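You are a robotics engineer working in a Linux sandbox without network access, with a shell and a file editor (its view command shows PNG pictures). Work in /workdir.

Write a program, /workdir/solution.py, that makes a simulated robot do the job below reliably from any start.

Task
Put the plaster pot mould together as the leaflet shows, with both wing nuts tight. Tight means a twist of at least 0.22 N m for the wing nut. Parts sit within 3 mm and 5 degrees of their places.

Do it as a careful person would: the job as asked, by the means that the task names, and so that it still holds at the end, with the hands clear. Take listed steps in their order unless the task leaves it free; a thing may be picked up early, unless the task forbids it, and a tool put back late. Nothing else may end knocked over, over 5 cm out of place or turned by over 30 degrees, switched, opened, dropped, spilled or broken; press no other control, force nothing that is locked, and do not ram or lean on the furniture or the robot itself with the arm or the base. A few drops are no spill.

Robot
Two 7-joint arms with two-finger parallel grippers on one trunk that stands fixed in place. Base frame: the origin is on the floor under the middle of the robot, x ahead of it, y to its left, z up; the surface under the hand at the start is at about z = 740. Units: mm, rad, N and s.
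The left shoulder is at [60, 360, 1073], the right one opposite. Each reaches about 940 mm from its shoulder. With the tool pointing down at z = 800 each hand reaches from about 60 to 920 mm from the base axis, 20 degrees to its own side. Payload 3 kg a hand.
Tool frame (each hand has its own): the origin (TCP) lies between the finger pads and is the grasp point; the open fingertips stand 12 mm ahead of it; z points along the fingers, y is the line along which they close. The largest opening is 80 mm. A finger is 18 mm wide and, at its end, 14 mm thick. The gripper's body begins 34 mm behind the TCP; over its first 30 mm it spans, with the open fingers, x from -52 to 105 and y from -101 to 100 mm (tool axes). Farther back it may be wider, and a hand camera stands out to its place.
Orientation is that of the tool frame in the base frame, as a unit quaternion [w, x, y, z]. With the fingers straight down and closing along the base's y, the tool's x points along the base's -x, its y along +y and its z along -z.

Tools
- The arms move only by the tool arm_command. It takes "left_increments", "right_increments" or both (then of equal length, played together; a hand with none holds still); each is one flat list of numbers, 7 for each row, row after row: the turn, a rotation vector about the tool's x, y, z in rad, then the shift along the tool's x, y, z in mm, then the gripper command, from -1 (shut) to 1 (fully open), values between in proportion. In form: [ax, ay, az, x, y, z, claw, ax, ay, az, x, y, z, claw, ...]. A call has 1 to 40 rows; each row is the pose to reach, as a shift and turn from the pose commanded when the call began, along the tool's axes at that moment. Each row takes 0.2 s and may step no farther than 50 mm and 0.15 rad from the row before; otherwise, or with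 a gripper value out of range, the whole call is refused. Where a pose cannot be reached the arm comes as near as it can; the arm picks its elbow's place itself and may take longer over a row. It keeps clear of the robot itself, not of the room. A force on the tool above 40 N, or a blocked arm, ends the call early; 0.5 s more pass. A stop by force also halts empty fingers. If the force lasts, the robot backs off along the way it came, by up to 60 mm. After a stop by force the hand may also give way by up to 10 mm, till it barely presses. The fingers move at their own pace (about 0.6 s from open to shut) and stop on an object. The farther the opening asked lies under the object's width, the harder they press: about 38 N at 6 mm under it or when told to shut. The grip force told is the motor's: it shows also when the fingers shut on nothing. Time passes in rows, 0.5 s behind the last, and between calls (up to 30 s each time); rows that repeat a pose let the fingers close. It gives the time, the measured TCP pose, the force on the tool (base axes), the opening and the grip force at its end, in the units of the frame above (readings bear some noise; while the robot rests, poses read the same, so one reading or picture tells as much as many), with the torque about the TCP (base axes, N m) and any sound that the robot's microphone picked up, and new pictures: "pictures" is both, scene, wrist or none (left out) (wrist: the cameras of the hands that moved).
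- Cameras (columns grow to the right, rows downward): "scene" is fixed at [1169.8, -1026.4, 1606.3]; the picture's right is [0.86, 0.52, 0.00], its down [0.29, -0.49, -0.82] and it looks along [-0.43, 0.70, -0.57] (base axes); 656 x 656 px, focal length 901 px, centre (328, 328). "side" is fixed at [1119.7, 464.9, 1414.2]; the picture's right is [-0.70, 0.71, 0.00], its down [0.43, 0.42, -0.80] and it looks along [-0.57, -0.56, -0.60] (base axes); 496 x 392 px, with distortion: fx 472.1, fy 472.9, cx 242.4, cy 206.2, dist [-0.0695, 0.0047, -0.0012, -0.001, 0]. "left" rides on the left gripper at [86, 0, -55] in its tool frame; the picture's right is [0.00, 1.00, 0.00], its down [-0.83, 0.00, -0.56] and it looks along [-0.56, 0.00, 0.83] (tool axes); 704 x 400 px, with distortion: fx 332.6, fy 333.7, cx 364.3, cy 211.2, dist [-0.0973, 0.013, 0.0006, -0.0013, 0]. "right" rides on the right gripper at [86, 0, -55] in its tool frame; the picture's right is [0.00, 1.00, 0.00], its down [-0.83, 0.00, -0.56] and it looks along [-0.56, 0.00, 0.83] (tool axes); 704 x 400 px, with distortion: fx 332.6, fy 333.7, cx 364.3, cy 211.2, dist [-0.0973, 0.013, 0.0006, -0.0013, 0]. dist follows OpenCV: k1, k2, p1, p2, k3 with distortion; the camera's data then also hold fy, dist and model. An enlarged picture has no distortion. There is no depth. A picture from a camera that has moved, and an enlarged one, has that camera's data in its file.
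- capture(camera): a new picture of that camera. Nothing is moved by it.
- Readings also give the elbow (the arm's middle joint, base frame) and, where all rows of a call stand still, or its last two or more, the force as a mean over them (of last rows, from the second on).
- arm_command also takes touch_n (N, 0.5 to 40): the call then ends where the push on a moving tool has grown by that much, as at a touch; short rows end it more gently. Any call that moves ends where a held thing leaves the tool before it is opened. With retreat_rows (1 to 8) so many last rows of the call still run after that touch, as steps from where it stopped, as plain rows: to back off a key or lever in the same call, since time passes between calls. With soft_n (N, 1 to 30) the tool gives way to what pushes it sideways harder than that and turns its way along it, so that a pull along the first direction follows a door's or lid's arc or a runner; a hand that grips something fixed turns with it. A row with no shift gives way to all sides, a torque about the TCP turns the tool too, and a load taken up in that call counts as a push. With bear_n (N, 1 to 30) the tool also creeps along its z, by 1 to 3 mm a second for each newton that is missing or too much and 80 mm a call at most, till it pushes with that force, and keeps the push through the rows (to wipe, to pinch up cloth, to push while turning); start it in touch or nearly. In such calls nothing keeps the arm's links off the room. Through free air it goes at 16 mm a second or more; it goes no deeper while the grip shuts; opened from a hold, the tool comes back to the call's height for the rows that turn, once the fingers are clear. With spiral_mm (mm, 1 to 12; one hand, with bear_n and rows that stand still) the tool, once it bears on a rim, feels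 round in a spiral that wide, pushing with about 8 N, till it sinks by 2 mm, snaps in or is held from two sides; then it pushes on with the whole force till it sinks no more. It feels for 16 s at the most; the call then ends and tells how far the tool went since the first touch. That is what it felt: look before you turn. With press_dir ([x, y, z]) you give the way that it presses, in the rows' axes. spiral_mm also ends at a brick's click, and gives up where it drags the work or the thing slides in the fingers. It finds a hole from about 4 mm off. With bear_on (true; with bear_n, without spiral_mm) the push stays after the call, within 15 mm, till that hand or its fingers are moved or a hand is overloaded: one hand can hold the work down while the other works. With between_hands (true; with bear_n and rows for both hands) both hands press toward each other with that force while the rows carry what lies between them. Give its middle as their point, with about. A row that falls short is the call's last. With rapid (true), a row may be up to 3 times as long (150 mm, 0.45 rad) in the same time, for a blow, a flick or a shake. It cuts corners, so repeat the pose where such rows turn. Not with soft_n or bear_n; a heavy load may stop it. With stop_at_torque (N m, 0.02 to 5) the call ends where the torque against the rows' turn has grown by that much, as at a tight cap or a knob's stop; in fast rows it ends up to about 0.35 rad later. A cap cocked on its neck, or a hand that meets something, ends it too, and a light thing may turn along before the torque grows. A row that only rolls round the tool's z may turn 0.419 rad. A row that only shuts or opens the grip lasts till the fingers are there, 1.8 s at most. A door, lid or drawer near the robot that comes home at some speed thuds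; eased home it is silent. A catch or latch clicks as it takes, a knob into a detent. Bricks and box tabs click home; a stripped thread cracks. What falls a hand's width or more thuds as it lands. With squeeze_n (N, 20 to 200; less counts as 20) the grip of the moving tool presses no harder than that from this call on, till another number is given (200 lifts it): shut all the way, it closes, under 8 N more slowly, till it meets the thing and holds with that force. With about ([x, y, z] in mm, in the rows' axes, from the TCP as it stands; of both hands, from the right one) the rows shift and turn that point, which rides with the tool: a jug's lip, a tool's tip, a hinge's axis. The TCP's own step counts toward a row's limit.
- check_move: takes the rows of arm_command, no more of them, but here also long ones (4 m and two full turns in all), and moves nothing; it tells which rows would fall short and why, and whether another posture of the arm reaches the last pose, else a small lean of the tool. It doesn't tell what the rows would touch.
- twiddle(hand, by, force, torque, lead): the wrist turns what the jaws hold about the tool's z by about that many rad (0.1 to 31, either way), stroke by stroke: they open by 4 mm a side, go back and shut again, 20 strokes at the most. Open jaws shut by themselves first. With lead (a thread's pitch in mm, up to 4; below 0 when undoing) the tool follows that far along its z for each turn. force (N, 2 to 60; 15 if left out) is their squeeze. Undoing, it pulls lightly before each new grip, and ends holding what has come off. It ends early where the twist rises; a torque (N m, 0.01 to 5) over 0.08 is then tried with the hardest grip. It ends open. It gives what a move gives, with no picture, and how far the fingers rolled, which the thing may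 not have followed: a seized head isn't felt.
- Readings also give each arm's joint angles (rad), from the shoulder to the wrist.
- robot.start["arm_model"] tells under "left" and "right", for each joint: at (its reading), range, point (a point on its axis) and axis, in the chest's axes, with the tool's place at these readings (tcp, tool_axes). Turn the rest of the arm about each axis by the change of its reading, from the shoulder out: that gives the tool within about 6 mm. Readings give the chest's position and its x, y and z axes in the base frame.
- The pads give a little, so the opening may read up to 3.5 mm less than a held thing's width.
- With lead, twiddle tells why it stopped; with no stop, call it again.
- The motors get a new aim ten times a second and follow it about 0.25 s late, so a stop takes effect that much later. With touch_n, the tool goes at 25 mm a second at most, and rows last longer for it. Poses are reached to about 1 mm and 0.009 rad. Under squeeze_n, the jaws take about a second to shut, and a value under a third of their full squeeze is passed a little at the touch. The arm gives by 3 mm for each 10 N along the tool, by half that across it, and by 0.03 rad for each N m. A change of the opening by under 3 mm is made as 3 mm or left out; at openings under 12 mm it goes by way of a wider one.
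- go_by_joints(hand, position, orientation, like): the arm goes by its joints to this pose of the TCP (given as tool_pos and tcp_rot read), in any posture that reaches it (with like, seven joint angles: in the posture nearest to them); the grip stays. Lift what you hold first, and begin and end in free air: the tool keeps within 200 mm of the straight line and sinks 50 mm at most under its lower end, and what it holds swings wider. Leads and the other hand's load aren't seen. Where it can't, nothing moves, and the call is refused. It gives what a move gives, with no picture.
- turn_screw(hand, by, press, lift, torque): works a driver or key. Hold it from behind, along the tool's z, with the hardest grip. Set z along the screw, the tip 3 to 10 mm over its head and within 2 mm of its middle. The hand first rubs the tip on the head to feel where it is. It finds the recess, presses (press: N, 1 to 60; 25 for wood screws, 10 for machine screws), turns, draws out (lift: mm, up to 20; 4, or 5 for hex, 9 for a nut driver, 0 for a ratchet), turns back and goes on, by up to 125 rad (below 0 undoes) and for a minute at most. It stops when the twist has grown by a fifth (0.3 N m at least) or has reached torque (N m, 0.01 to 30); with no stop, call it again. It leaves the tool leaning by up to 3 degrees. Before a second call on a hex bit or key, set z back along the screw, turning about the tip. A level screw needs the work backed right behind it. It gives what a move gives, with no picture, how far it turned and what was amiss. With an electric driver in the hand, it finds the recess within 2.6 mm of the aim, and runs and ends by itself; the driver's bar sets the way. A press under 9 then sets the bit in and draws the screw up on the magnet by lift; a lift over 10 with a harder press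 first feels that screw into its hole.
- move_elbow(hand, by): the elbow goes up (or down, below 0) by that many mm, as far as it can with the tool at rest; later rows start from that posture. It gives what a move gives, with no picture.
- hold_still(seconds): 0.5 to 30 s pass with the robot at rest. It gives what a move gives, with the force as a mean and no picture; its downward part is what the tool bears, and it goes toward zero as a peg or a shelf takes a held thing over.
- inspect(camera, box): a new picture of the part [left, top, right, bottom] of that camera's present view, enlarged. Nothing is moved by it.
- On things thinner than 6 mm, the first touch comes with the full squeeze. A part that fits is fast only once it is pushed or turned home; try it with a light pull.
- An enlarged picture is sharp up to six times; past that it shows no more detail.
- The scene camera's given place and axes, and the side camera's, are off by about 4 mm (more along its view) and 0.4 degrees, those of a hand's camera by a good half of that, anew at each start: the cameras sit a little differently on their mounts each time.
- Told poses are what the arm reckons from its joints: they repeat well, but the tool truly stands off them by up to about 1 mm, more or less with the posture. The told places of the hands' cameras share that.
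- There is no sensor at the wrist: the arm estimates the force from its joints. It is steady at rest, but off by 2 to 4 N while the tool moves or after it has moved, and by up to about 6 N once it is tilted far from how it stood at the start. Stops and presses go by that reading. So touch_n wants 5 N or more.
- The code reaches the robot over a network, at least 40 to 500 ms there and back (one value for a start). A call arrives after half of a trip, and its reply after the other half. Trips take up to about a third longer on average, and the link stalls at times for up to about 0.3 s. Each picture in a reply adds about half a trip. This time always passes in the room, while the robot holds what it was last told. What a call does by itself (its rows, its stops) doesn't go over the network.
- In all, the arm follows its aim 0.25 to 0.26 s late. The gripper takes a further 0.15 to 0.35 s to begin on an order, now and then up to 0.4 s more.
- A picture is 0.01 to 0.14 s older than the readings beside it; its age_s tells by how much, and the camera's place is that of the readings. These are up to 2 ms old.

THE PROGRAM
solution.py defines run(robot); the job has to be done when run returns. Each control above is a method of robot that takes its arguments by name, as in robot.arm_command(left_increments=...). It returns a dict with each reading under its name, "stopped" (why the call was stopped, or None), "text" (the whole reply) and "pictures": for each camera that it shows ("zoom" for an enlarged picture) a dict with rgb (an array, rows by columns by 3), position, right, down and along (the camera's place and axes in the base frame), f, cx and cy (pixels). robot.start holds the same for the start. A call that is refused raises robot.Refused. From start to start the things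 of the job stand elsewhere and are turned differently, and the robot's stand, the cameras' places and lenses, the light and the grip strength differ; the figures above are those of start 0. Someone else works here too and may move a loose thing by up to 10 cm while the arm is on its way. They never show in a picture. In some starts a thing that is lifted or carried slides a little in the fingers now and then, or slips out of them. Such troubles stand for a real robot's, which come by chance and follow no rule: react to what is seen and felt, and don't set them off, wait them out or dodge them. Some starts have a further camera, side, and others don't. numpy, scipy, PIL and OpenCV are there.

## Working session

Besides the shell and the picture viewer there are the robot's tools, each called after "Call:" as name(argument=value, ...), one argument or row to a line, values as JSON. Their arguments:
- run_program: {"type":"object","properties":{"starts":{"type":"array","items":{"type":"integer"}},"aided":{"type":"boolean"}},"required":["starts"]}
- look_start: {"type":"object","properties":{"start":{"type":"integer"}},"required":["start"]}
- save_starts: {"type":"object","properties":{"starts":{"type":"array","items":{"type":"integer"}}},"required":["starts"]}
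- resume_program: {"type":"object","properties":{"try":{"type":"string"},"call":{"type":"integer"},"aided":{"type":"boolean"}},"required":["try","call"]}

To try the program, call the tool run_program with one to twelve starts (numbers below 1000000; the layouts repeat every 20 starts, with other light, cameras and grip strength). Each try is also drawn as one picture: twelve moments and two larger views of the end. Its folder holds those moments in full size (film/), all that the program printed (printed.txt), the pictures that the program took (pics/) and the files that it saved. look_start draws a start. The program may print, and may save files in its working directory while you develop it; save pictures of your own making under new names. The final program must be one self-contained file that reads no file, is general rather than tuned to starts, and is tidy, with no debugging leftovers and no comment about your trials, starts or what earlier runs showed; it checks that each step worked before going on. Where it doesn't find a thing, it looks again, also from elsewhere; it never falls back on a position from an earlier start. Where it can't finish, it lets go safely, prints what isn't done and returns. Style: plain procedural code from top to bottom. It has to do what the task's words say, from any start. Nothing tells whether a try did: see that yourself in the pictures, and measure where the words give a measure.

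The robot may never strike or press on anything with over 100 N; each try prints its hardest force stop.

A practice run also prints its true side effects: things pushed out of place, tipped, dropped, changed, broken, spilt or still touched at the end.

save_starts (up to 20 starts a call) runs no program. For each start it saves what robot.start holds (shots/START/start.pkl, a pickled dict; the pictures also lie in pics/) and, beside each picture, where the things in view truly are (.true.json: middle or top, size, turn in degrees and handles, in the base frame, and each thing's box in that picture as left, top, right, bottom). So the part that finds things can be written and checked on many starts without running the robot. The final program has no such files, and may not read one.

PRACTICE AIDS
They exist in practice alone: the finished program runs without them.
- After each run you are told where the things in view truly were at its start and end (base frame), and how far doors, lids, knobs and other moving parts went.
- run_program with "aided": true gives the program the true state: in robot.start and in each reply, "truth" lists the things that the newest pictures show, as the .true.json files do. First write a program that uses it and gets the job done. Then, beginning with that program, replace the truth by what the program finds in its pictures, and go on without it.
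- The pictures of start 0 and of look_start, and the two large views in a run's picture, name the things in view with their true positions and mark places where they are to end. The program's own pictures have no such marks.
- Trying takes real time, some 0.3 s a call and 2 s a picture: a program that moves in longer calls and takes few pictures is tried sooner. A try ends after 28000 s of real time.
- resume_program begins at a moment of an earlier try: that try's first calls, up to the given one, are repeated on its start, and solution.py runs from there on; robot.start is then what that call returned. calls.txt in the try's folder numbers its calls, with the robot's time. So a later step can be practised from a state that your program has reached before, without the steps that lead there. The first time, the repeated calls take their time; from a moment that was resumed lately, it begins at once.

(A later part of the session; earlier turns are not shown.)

View /workdir/tmp/m.png

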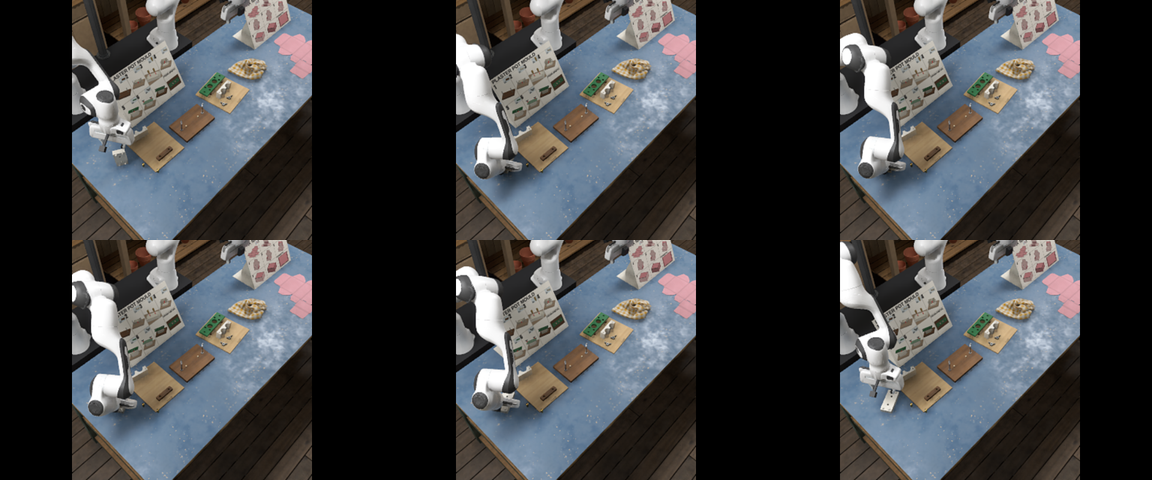

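```bash
cd /workdir; ls; wc -l src/*.py; cat build.sh
```

```text
__pycache__
build.sh
devlib.py
dimfit.py
exp1.py
exp2.py
exp3.py
exp4.py
exp5.py
exp6.py
exp_common.py
gridview.py
montage.py
offl.py
old
padfit.py
pics
runs
shots
solution.py
src
start0
surveys
t_b2.py
t_base.py
t_c.py
t_col.py
t_d2.py
t_d3.py
t_det.py
t_p2.py
t_p3.py
t_plan.py
tmp
  201 src/10_geometry.py
   81 src/15_models.py
  128 src/20_vision.py
  163 src/30_robot.py
  169 src/35_map.py
  175 src/37_search.py
  155 src/40_plan.py
  100 src/50_moves.py
  101 src/55_survey.py
  139 src/58_handling.py
  129 src/60_nuts.py
  158 src/90_main.py
 1699 total
#!/bin/bash
# build.sh            -> full program;  build.sh exp.py -> library + experiment (later defs override)
cd /workdir; cat src/*.py "$@" > solution.py; python3 -c "import ast;ast.parse(open('solution.py').read())"
```

```bash
cd /workdir; cat src/10_geometry.py src/15_models.py
```

```text
"""Puts the plaster pot mould together: foot piece, drain pins, side pieces, pouring plate, wing nuts.

Every thing is a model made of convex solids. The hand cameras find its pose by fitting the
model's edges to the pictures; the same models serve to plan grips and paths that touch nothing.
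Lengths are in mm, angles in rad, and a pose is a 4 x 4 matrix.
"""
import cv2
import numpy as np
from scipy import ndimage
from scipy.spatial import ConvexHull
from scipy.spatial.transform import Rotation

# ---------------------------------------------------------------- poses

X, Y, Z = np.eye(3)


def turn(vector):
    """The pose that turns about a rotation vector."""
    pose = np.eye(4)
    pose[:3, :3] = cv2.Rodrigues(np.asarray(vector, float))[0]
    return pose


def shift(vector):
    """The pose that shifts by a vector."""
    pose = np.eye(4)
    pose[:3, 3] = vector
    return pose


def inverse(pose):
    back = np.eye(4)
    back[:3, :3] = pose[:3, :3].T
    back[:3, 3] = -pose[:3, 3] @ pose[:3, :3]
    return back


def carry(pose, points):
    return np.asarray(points, float) @ pose[:3, :3].T + pose[:3, 3]


def rotation_of(pose):
    return Rotation.from_matrix(pose[:3, :3]).as_rotvec()


def turn_about(point, vector):
    return shift(point) @ turn(vector) @ shift(-np.asarray(point, float))


def unit(vectors):
    vectors = np.asarray(vectors, float)
    return vectors / (np.linalg.norm(vectors, axis=-1, keepdims=True) + 1e-12)


def turn_onto(start, goal):
    """The rotation vector of the least turn that takes one direction onto another."""
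    axis = np.cross(unit(start), unit(goal))
    angle = np.arctan2(np.linalg.norm(axis), unit(start) @ unit(goal))
    if np.linalg.norm(axis) < 1e-9:
        axis = np.cross(start, X if abs(unit(start)[0]) < 0.9 else Y)
    return unit(axis) * angle


def lean_of(pose):
    """The angle between a pose's z axis and the vertical."""
    return float(np.arccos(np.clip(pose[2, 2], -1, 1)))


def yaw_of(poses):
    """How far poses are turned about the vertical, apart from their lean."""
    return np.arctan2(poses[..., 1, 0] - poses[..., 0, 1], poses[..., 0, 0] + poses[..., 1, 1])


def wrapped(angle, period=2 * np.pi):
    return (angle + period / 2) % period - period / 2


def between(start, goal, share):
    step = inverse(start) @ goal
    return start @ shift(step[:3, 3] * share) @ turn(rotation_of(step) * share)


# ---------------------------------------------------------------- models


def box(xs, ys, zs):
    return np.array([(x, y, z) for x in xs for y in ys for z in zs], float)


def lathe(profile, x=0.0, y=0.0, sides=24):
    """The corners of a round solid about a vertical axis, from (radius, height) pairs."""
    angles = np.arange(sides) * 2 * np.pi / sides
    return np.array([(x + r * np.cos(a), y + r * np.sin(a), z) for r, z in profile for a in angles])


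def slab(outline, half_thickness):
    """The corners of an (x, z) outline that is thickened along y."""
    return np.array([(x, y, z) for x, z in outline for y in (-half_thickness, half_thickness)], float)


def hull_edges(corners, spacing):
    """A convex solid's planes, and points on its edges with direction, length and both face normals."""
    hull = ConvexHull(corners)
    planes = np.unique(hull.equations.round(5) + 0.0, axis=0)
    rows = []
    for face, others in enumerate(hull.neighbors):
        for other in others[others > face]:
            normals = hull.equations[[face, other], :3]
            if normals[0] @ normals[1] < 0.9999:
                a, b = corners[np.intersect1d(hull.simplices[face], hull.simplices[other])]
                length = np.linalg.norm(b - a)
                count = int(np.ceil(length / spacing))
                rows += [[*(a + (b - a) * (i + 0.5) / count), *unit(b - a), length / count, *normals.ravel()]
                         for i in range(count)]
    return planes, np.array(rows)


def face_points(corners, spacing):
    """Points all over the faces of a convex solid."""
    points = []
    for triangle in corners[ConvexHull(corners).simplices]:
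        count = int(np.ptp(triangle, axis=0).max() / spacing) + 2
        u, v = np.triu_indices(count + 1)
        points.append(np.column_stack([u, v - u, count - v]) @ triangle / count)
    return np.vstack(points)


def make_model(solids, cuts=(), spacing=3.0):
    """The union of convex solids, less convex cuts, with sample points on its edges and its faces."""
    pieces = [hull_edges(corners, spacing) for corners in [*solids, *cuts]]
    model = {"planes": np.vstack([planes for planes, _ in pieces]), "solids": len(solids),
             "first": np.cumsum([0] + [len(planes) for planes, _ in pieces[:-1]])}
    kept = []
    for index, (_, rows) in enumerate(pieces):
        crease = (rows[:, 7:10] * rows[:, 10:13]).sum(1) < 0.9
        sideways = np.cross(rows[:, 3:6], rows[:, 7:10])
        around = [distance_to(model, rows[:, :3] + 0.1 * (np.cos(a) * rows[:, 7:10] + np.sin(a) * sideways)) < 0
                  for a in np.arange(0.2, 6.3, np.pi / 4)]
        keep = np.any(around, 0) & ~np.all(around, 0) & (crease | (index < len(solids)))
        kept.append(np.column_stack([rows, crease, np.full(len(rows), index >= len(solids))])[keep])
    rows = np.vstack(kept)
    corners = np.vstack(solids)
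    centre = (corners.min(0) + corners.max(0)) / 2
    skin = np.vstack([face_points(solid, spacing) for solid in solids])
    skin = skin[np.unique(np.floor(skin / max(spacing, 2.5)), axis=0, return_index=True)[1]]
    skin = np.vstack([corners, skin[distance_to(model, skin) > -0.5]]).astype(np.float32)
    model.update(points=rows[:, :3], tangents=rows[:, 3:6], lengths=rows[:, 6],
                 normals=rows[:, 7:13].reshape(-1, 2, 3), crease=rows[:, 13] > 0, cut=rows[:, 14] > 0,
                 corners=corners[ConvexHull(corners).vertices], centre=centre, skin=skin,
                 low=corners.min(0), high=corners.max(0), pieces=solids,
                 radius=np.linalg.norm(corners - centre, axis=1).max())
    return model


def piece_distances(model, points):
    heights = points @ model["planes"][:, :3].T + model["planes"][:, 3]
    return np.maximum.reduceat(heights, model["first"], axis=1)


def distance_to(model, points):
    """How far at least each point lies outside the model; negative inside."""
    distance = piece_distances(model, points)
    outside = distance[:, :model["solids"]].min(1)
    if distance.shape[1] > model["solids"]:
        outside = np.maximum(outside, -distance[:, model["solids"]:].min(1))
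    return outside


def spans_of(model, points, rays):
    """How far from their points rays enter and leave each piece of the model; all in the model's frame."""
    planes = model["planes"].astype(np.float32)
    speed = np.atleast_2d(rays).astype(np.float32) @ planes[:, :3].T
    speed[np.abs(speed) < 1e-6] = 1e-6
    meet = -(points.astype(np.float32) @ planes[:, :3].T + planes[:, 3]) / speed
    return (np.maximum.reduceat(np.where(speed < 0, meet, 0), model["first"], axis=1).clip(0),
            np.minimum.reduceat(np.where(speed > 0, meet, 1e4), model["first"], axis=1))


def hidden_by(model, points, eye):
    """Which points the model hides from the eye; all in the model's frame."""
    enter, leave = spans_of(model, points, unit(eye - points))
    leave = np.minimum(leave, np.linalg.norm(eye - points, axis=1)[:, None])
    count = model["solids"]
    depth = (leave[:, :count] - enter[:, :count]).clip(0)
    hollow = (np.minimum(leave[:, :count, None], leave[:, None, count:])
              - np.maximum(enter[:, :count, None], enter[:, None, count:])).clip(0).sum(2)
    return (depth - hollow).max(1) > 0.3


def make_wire(lines):
    """A model that consists of straight edges alone, all of them taken as visible."""
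    model = make_model([box((0, 1), (0, 1), (900, 901))])
    lines = np.array(lines, float)
    spans = np.repeat(lines[:, 1] - lines[:, 0], 12, axis=0)
    shares = np.tile((np.arange(12) + 0.5) / 12, len(lines))[:, None]
    every = np.ones(len(spans), bool)
    model.update(points=np.repeat(lines[:, 0], 12, axis=0) + spans * shares, tangents=unit(spans),
                 lengths=np.linalg.norm(spans, axis=1) / 12, normals=np.zeros((len(spans), 2, 3)),
                 crease=every, cut=every, centre=np.zeros(3))
    return model


# ---------------------------------------------------------------- the things of the job

BOTH = (-1, 1)
BASE_TOP, FOOT_HEIGHT, SIDE_HEIGHT, PLATE_HEIGHT, BOARD_TOP = 20.0, 22.0, 46.0, 12.0, 9.0
STUD_X, STUD_TOP, CAVITY_X, PIN_NECK = 80.0, 108.0, 24.0, 11.7


def natch(x, y, z):
    return lathe([(5.65, z), (3.8, z + 5.5)], x, y, 16)


def half_cone(x):
    corners = lathe([(13.5, 0), (19, SIDE_HEIGHT)], x)
    return corners[corners[:, 1] > -1e-6]


WING = [(4.3, 1), (13.1, 5.6), (21.3, 14), (21, 19.8), (18.4, 22), (12, 20.8), (7.5, 12)]

# Each model stands upright on its origin, with its length along x. A side piece has its cavities toward -y.
MODELS = {
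    "base": make_model(
        [box((-109.5, 109.5), (-69.7, 69.7), (2.5, BASE_TOP - 1))]
        + [lathe(profile, k * STUD_X, 0, sides) for k in BOTH for profile, sides in (
            ([(8, 18), (8, 25)], 6), ([(3.9, 18), (3.9, STUD_TOP - 2.5)], 16), ([(2.9, 100), (2.9, STUD_TOP)], 16))]
        + [lathe([(4.1, 18), (4.1, 26), (3.4, 27)], k * 46, 0, 16) for k in BOTH]),
    "foot": make_model(
        [box((-58, 58), (-29, 29), (0, FOOT_HEIGHT))] + [natch(i * 49, k * 15.5, FOOT_HEIGHT) for i in BOTH for k in BOTH],
        [lathe(profile, k * CAVITY_X) for k in BOTH for profile in ([(4.3, 8), (4.3, 20.7)], [(4.3, 20.7), (5.5, 22)])]),
    "pin": make_model([lathe([(3.2, 0), (4, 1), (4, PIN_NECK)]), lathe([(6, PIN_NECK), (6, 29), (4.8, 30)])], spacing=1.0),
    "side": make_model([box((-58, 58), (0, 29), (0, SIDE_HEIGHT))] + [natch(k * 49, 15.5, SIDE_HEIGHT) for k in BOTH],
                       [half_cone(k * CAVITY_X) for k in BOTH]),
    "plate": make_model(
        [box((-96, 96), (-29, 29), (0, PLATE_HEIGHT))],
        [lathe([(16.5, 0), (16.5, 12)], k * CAVITY_X) for k in BOTH]
        + [lathe([(6, 0), (6, 12)], i * 49, k * 15.5, 16) for i in BOTH for k in BOTH]
        + [lathe(profile, k * STUD_X, 0, 16) for k in BOTH
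           for profile in ([(4.75, 0), (4.75, 10.5)], [(4.75, 10.5), (6.25, 12)])]),
    "nut": make_model([lathe([(9.5, 0), (8, 12)])] + [slab([(k * x, z) for x, z in WING], 1.8) for k in BOTH],
                      [lathe([(4.35, 0), (4.35, 12)])], spacing=1.0),
    "block board": make_model([box((-100, 100), (-120, 120), (0, BOARD_TOP)), box((-47, 47), (-87, -65), (8, 23))],
                              spacing=5.0),
    "rail board": make_model([box((-110, 110), (-120, 120), (0, BOARD_TOP))]
                             + [box((k * 55 - 6, k * 55 + 6), (40, 110), (8, 21)) for k in BOTH], spacing=5.0),
    "leaflet": make_model([np.array([(x, y, z) for x in (-210, 210) for y, z in ((-96.5, 0), (66, 265), (96.5, 0))])],
                          spacing=10.0),
}

# How many times in a full turn about its own z a thing looks the same.
SPINS = {"base": 2, "foot": 2, "pin": 24, "side": 1, "plate": 2, "nut": 2, "block board": 1, "rail board": 1, "leaflet": 1}

# The hand in its tool frame, and the finger on the +y side when the jaws are shut.
HAND = make_model([
    box((-20, 20), (-103, 101), (-112, -34)), box((-52, -30), (-15, 15), (-82, -46)),
    slab([(75, -65), (96, -50), (110, -72), (89, -85)], 15), slab([(28, -90), (31, -100), (84, -79), (78, -69)], 6),
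    lathe([(46, -112), (46, -295)], sides=12), box((-30, 30), (-103, 90), (-153, -112))], spacing=7.0)
FINGER = make_model([
    slab([(k * x, z) for k in BOTH for x, z in ((8.8, -5), (8.8, 10), (6.8, 12.3))], 7.25) + [0, 7.25, 0],
    np.vstack([box((-9, 9), (8, 15), (-5,)), box((-10.5, 10.5), (17, 26), (-23,))]),
    box((-10.5, 10.5), (12, 26), (-34, -23))], spacing=2.5)

# The edges of that finger that show clearly in its own hand's camera.
FINGER_EDGES = [((8, 1.5, 11.15), (8, 9, 11.35)), ((8, 10, 11.3), (8, 13.5, 11.3)), ((-8.7, 1, -4.45), (-8.7, 7, -4.65)),
                ((8.7, 9.45, -4), (8.7, 9.45, 9)), ((8.7, 14.3, -4), (8.7, 14.3, 8)), ((8, 8, -5), (-7, 8, -5)),
                ((8.7, 8.7, -4.75), (8.7, 15, -4.75))]


def fingers_at(tool, opening):
    return [(FINGER, tool @ side @ shift(Y * opening / 2)) for side in (np.eye(4), np.diag([-1.0, -1, 1, 1]))]


# The steps of the leaflet, each with its part's place on the base.
SIDE_LEVEL = BASE_TOP + FOOT_HEIGHT
PLATE_LEVEL = SIDE_LEVEL + SIDE_HEIGHT
NUT_LEVEL = PLATE_LEVEL + PLATE_HEIGHT
PLACES = {"foot": [shift(Z * BASE_TOP)],
          "pin": [shift([k * CAVITY_X, 0, SIDE_LEVEL - PIN_NECK]) for k in BOTH],
          "side": [shift(Z * SIDE_LEVEL) @ turn(Z * yaw) for yaw in (0, np.pi)],
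          "plate": [shift(Z * PLATE_LEVEL)],
          "nut": [shift([k * STUD_X, 0, NUT_LEVEL]) for k in BOTH]}
```

```bash
cd /workdir; cat src/20_vision.py src/30_robot.py
```

```text
# ---------------------------------------------------------------- fitting models to pictures


def make_view(picture, camera):
    """A picture without distortion, made ready for fitting; camera is its pose."""
    smooth = cv2.GaussianBlur(picture["rgb"].astype(np.float32), (0, 0), 0.9)
    red, green, blue = cv2.split(np.log(smooth + 8))
    return {"rgb": picture["rgb"], "smooth": smooth, "tint": np.dstack([red - green, blue - green, green]),
            "camera": camera, "f": picture["f"], "middle": np.array([picture["cx"], picture["cy"]]) - 0.5,
            "size": np.array(smooth.shape[1::-1]), "blinds": []}


def pixels_of(view, points):
    local = carry(inverse(view["camera"]), points)
    return view["middle"] + view["f"] * local[..., :2] / np.maximum(local[..., 2:], 1.0)


def inside(view, pixels, margin=3):
    return ((pixels > margin) & (pixels < view["size"] - 1 - margin)).all(-1)


def point_under(view, pixels, height):
    """Where the rays through pixels meet a level plane."""
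    flat = (np.asarray(pixels, float) - view["middle"]) / view["f"]
    rays = np.concatenate([flat, np.ones(flat.shape[:-1] + (1,))], -1) @ view["camera"][:3, :3].T
    eye = view["camera"][:3, 3]
    return eye + rays * (height - eye[2]) / np.minimum(rays[..., 2:], -1e-3)


def edges_in_view(model, pose, view, others=(), most=500):
    """The model's edge points that the view shows: points, pixels, normals in the picture, lengths in pixels."""
    eye = view["camera"][:3, 3]
    local_eye = carry(inverse(pose), eye)
    facing = np.einsum("nij,nj->ni", model["normals"], local_eye - model["points"]) > 0
    chosen = np.flatnonzero(np.where(model["crease"], facing.any(1) | model["cut"], facing[:, 0] != facing[:, 1]))
    chosen = chosen[inside(view, pixels_of(view, carry(pose, model["points"][chosen])))]
    stride = max(1, len(chosen) // most)
    chosen = chosen[::stride]
    chosen = chosen[~hidden_by(model, model["points"][chosen], local_eye)]
    for other, other_pose in [*others, *view["blinds"]]:
        back = inverse(other_pose)
        chosen = chosen[~hidden_by(other, carry(back @ pose, model["points"][chosen]), carry(back, eye))]
    points = carry(pose, model["points"][chosen])
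    pixels = pixels_of(view, points)
    along = (pixels_of(view, points + 0.1 * model["tangents"][chosen] @ pose[:3, :3].T) - pixels) * 10
    lengths = np.linalg.norm(along, axis=1) * model["lengths"][chosen] * stride
    return points, pixels, unit(along[:, ::-1] * [1, -1]), lengths


def edge_profiles(view, pixels, normals, reach):
    """The strength of edges that run along the model's, at whole pixels from -reach to reach across them."""
    across = np.arange(-reach - 1, reach + 2)[None, :, None] * normals[:, None]
    along = normals[:, None, ::-1] * [1, -1]
    strips = []
    for step in (-2, 0, 2):
        grid = (pixels[:, None] + across + step * along).astype(np.float32)
        strips.append(cv2.remap(view["smooth"], grid, None, cv2.INTER_LINEAR, borderMode=cv2.BORDER_REPLICATE))
    mean = sum(strips) / 3
    rise = np.linalg.norm(mean[:, 2:] - mean[:, :-2], axis=2) / 2
    drift = np.linalg.norm(strips[2] - strips[0], axis=2)[:, 1:-1] / 4
    return rise, drift


def edge_peaks(view, pixels, normals, reach):
    """For each edge point the offsets of the picture's edges near it, and how credible each one is."""
    rise, drift = edge_profiles(view, pixels, normals, reach + 1)
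    before, here, after = rise[:, :-2], rise[:, 1:-1], rise[:, 2:]
    peak = (here >= before) & (here > after)
    offsets = np.arange(-reach, reach + 1) + np.where(peak, (after - before) / (4 * here - 2 * before - 2 * after + 1e-6), 0)
    aligned = here ** 2 / (here ** 2 + 4 * drift[:, 1:-1] ** 2 + 1e-6)
    return offsets, peak * aligned * here ** 2 / (here ** 2 + 3.0 ** 2)


def fit(model, pose, views, reach, others=(), spread=(20, 20, 20, 0.5, 0.5, 0.5), prior=None):
    """Moves a model till its edges lie on those of the views.

    reach is how many mm off the pose may be. spread tells how far the result may plausibly lie from
    the prior (the given pose if none), along and about the base axes. Gives the pose and its support.
    """
    prior = pose if prior is None else prior
    stiffness = np.diag(1 / np.square(spread))
    while True:
        centre = carry(pose, model["centre"])
        terms, widest = [], 0
        for view in views:
            points, pixels, normals, lengths = edges_in_view(model, pose, view, others)
            if len(points) < 4:
                continue
            local = carry(inverse(view["camera"]), points)
            scale = view["f"] / local[:, 2:]
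            pull = np.column_stack([normals, -(normals * local[:, :2] / local[:, 2:]).sum(1)]) * scale
            pull = pull @ view["camera"][:3, :3].T
            width = float(np.clip(reach * np.median(scale), 3, 60))
            widest = max(widest, width)
            terms.append((np.hstack([pull, np.cross(points - centre, pull)]), np.minimum(lengths, 25) / 25, width,
                          *edge_peaks(view, pixels, normals, int(np.ceil(width)))))
        if not terms:
            return pose, 0.0
        off = np.concatenate([centre - carry(prior, model["centre"]), rotation_of(pose @ inverse(prior))])
        step = np.zeros(6)
        for narrowing in (0.7, 0.6, 0.5, 0.4, 0.33):
            normal_matrix, right_side = stiffness.copy(), -stiffness @ off
            for jacobian, weights, width, offsets, credit in terms:
                sigma = width * narrowing
                likely = credit * np.exp(-0.5 * ((offsets - (jacobian @ step)[:, None]) / sigma) ** 2)
                best = np.arange(len(likely)), likely.argmax(1)
                weighted = jacobian.T * (weights * likely[best] / sigma ** 2)
                normal_matrix += weighted @ jacobian
                right_side += weighted @ offsets[best]
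            step = np.linalg.solve(normal_matrix, right_side)
        pose = shift(step[:3]) @ turn_about(centre, step[3:]) @ pose
        if widest <= 3:
            return pose, support(model, pose, views, others)
        reach *= 0.55


def support(model, pose, views, others=()):
    """The share of the model's visible edges, 0 to 1, on which the views show an edge."""
    found = total = 0.0
    for view in views:
        _, pixels, normals, lengths = edges_in_view(model, pose, view, others)
        if len(pixels):
            offsets, credit = edge_peaks(view, pixels, normals, 3)
            found += lengths @ (credit * np.exp(-0.5 * (offsets / 1.3) ** 2)).max(1)
            total += lengths.sum()
    return found / (total + 20)


# ---------------------------------------------------------------- the robot

HANDS = ("left", "right")
DOWN = np.diag([-1.0, 1, -1, 1])
cell = {}


class Setback(Exception):
    """A step didn't go as planned; it can be tried again after a fresh look."""


class Unfinished(Exception):
    """The job can't be finished."""


def call(control, **arguments):
    """Runs one of the robot's controls and keeps its readings."""
    reply = getattr(cell["robot"], control)(**arguments)
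    cell["readings"].update(reply)
    return reply


def tool_pose(hand):
    w, x, y, z = cell["readings"][hand + "_tcp_rot"]
    pose = shift(cell["readings"][hand + "_tool_pos"])
    pose[:3, :3] = Rotation.from_quat([x, y, z, w]).as_matrix()
    return pose


def opening_of(hand):
    return cell["readings"][hand + "_finger_gap"]


def force_on(hand):
    return np.array(cell["readings"][hand + "_wrist_force"])


def rows_through(hand, poses, openings):
    """The rows that lead from where the tool is through these poses."""
    steps = [inverse(tool_pose(hand)) @ pose for pose in poses]
    return [float(n) for step, opening in zip(steps, openings)
            for n in (*rotation_of(step), *step[:3, 3], np.clip(opening / 40 - 1, -1, 1))]


def follow_load(hand):
    """Lets the part that a hand holds go where the hand is, as long as the fingers still feel it."""
    load = cell["load"]
    load["pose"] = tool_pose(hand) @ cell["grasp"]
    if opening_of(hand) < cell["move"]["width"] - 6:
        cell["load"] = None
        load["pose"] = standing(load["kind"], 0 * X, [*middle_of(load)[:2], TABLE], 0)
        raise Setback(f"the {load['kind']} slipped out of the fingers")


def play(hand, poses, openings=None, **options):
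    """Takes the tool through the poses, one to a row, with an opening for each or the grip left as it is.

    Gives the reason for a stop, if there was one.
    """
    openings = [cell["opening"][hand]] * len(poses) if openings is None else openings
    cell["opening"][hand] = openings[-1]
    for first in range(0, len(poses), 40):
        rows = rows_through(hand, poses[first:first + 40], openings[first:first + 40])
        stopped = call("arm_command", **{hand + "_increments": rows}, **options)["stopped"]
        if cell["load"]:
            follow_load(hand)
        if stopped:
            return stopped
    return None


def straight(start, goal, step=30.0, turn_step=0.12):
    """Poses on the straight way from start to goal, no farther apart than the steps."""
    change = inverse(start) @ goal
    count = int(np.ceil(max(np.linalg.norm(change[:3, 3]) / step, np.linalg.norm(rotation_of(change)) / turn_step, 1e-3)))
    return [between(start, goal, (i + 1) / count) for i in range(count)]


def glide(hand, goal, step=30.0, rest=1, **options):
    return play(hand, straight(tool_pose(hand), goal, step) + [goal] * rest, **options)


def rolled(start, angle, step=0.4):
    """Poses that turn the tool about its own z."""
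    count = int(np.ceil(abs(angle) / step + 1e-6))
    return [start @ turn(Z * angle * (i + 1) / count) for i in range(count)]


def settle_at(hand, goal):
    """Goes to a pose close by and takes out what the arm is left off it."""
    for _ in range(3):
        if glide(hand, goal, step=12):
            raise Setback("the hand met something on its way")
        off = inverse(tool_pose(hand)) @ goal
        if np.linalg.norm(off[:3, 3]) < 0.3 and np.linalg.norm(rotation_of(off)) < 0.004:
            break


def press_to(hand, goal, force=7.0, step=3.0):
    """Moves gently till the goal or a touch. Gives how far short of the goal the tool is."""
    for _ in range(5):
        before = tool_pose(hand)
        stopped = glide(hand, goal, step, touch_n=force)
        if not stopped or np.linalg.norm(tool_pose(hand)[:3, 3] - before[:3, 3]) < 1.0:
            break
    return np.linalg.norm(tool_pose(hand)[:3, 3] - goal[:3, 3])


def set_opening(hand, opening):
    play(hand, [tool_pose(hand)] * 2, [opening] * 2)


def take_view(hand, points, margin=4.0):
    """An enlarged picture from the hand's camera that shows these points; None if they are out of its sight."""
    lens = cell["robot"].start["pictures"][hand]
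    height, width = lens["rgb"].shape[:2]
    tool = tool_pose(hand)
    camera = tool @ cell["mount"][hand]
    local = carry(inverse(camera), points)
    local = local[local[:, 2] > 15]
    if not len(local):
        return None
    flat = np.clip(local[:, :2] / local[:, 2:], -1.3, 1.3)
    k1, k2 = lens.get("dist", (0, 0))[:2]
    square = (flat ** 2).sum(1, keepdims=True)
    pixels = [lens["cx"], lens["cy"]] + lens["f"] * flat * (1 + k1 * square + k2 * square ** 2)
    border = margin * lens["f"] / np.median(local[:, 2])
    low, high = np.maximum(pixels.min(0) - border, 0), np.minimum(pixels.max(0) + border, [width, height])
    if (high - low < 8).any():
        return None
    half = np.array([width, height]) / 2 * max(1 / 6, *((high - low) / [width, height]))
    middle = np.clip((low + high) / 2, half, [width, height] - half)
    reply = call("inspect", camera=hand, box=[float(n) for n in (*(middle - half), *(middle + half))])
    view = make_view(reply["pictures"]["zoom"], camera)
    view.update(hand=hand, blinds=fingers_at(tool, opening_of(hand)))
    return view


def told_mount(hand):
    """The camera's pose in the tool frame as the robot tells it at the start."""
    lens = cell["robot"].start["pictures"][hand]
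    camera = shift(lens["position"])
    camera[:3, :3] = Rotation.from_matrix(np.column_stack([lens["right"], lens["down"], lens["along"]])).as_matrix()
    return inverse(tool_pose(hand)) @ camera


def calibrate_camera(hand):
    """Finds how the camera really sits on the hand from where it sees the open fingers. Tells whether it could."""
    tool = tool_pose(hand)
    views = [take_view(hand, carry(tool, box((-9, 9), (k * 40, k * 55), (-5, 12))), margin=6) for k in BOTH]
    for view in views:
        view["camera"], view["blinds"] = cell["mount"][hand], []
    edges = make_wire([[(x, k * (opening_of(hand) / 2 + y), z) for x, y, z in line] for k in BOTH for line in FINGER_EDGES])
    spread = (2, 2, 2, 0.003, 0.003, 0.003)
    fits = [fit(edges, shift([x, y, z]), views, 2.0, spread=spread, prior=np.eye(4))
            for x in (-3, 0, 3) for y in (-1.5, 1.5) for z in (-3, 0, 3)]
    seen, quality = max(fits, key=lambda result: result[1])
    if quality > 0.5:
        cell["mount"][hand] = inverse(seen) @ cell["mount"][hand]
    note("calibrate", q=quality)
    return quality > 0.5
```

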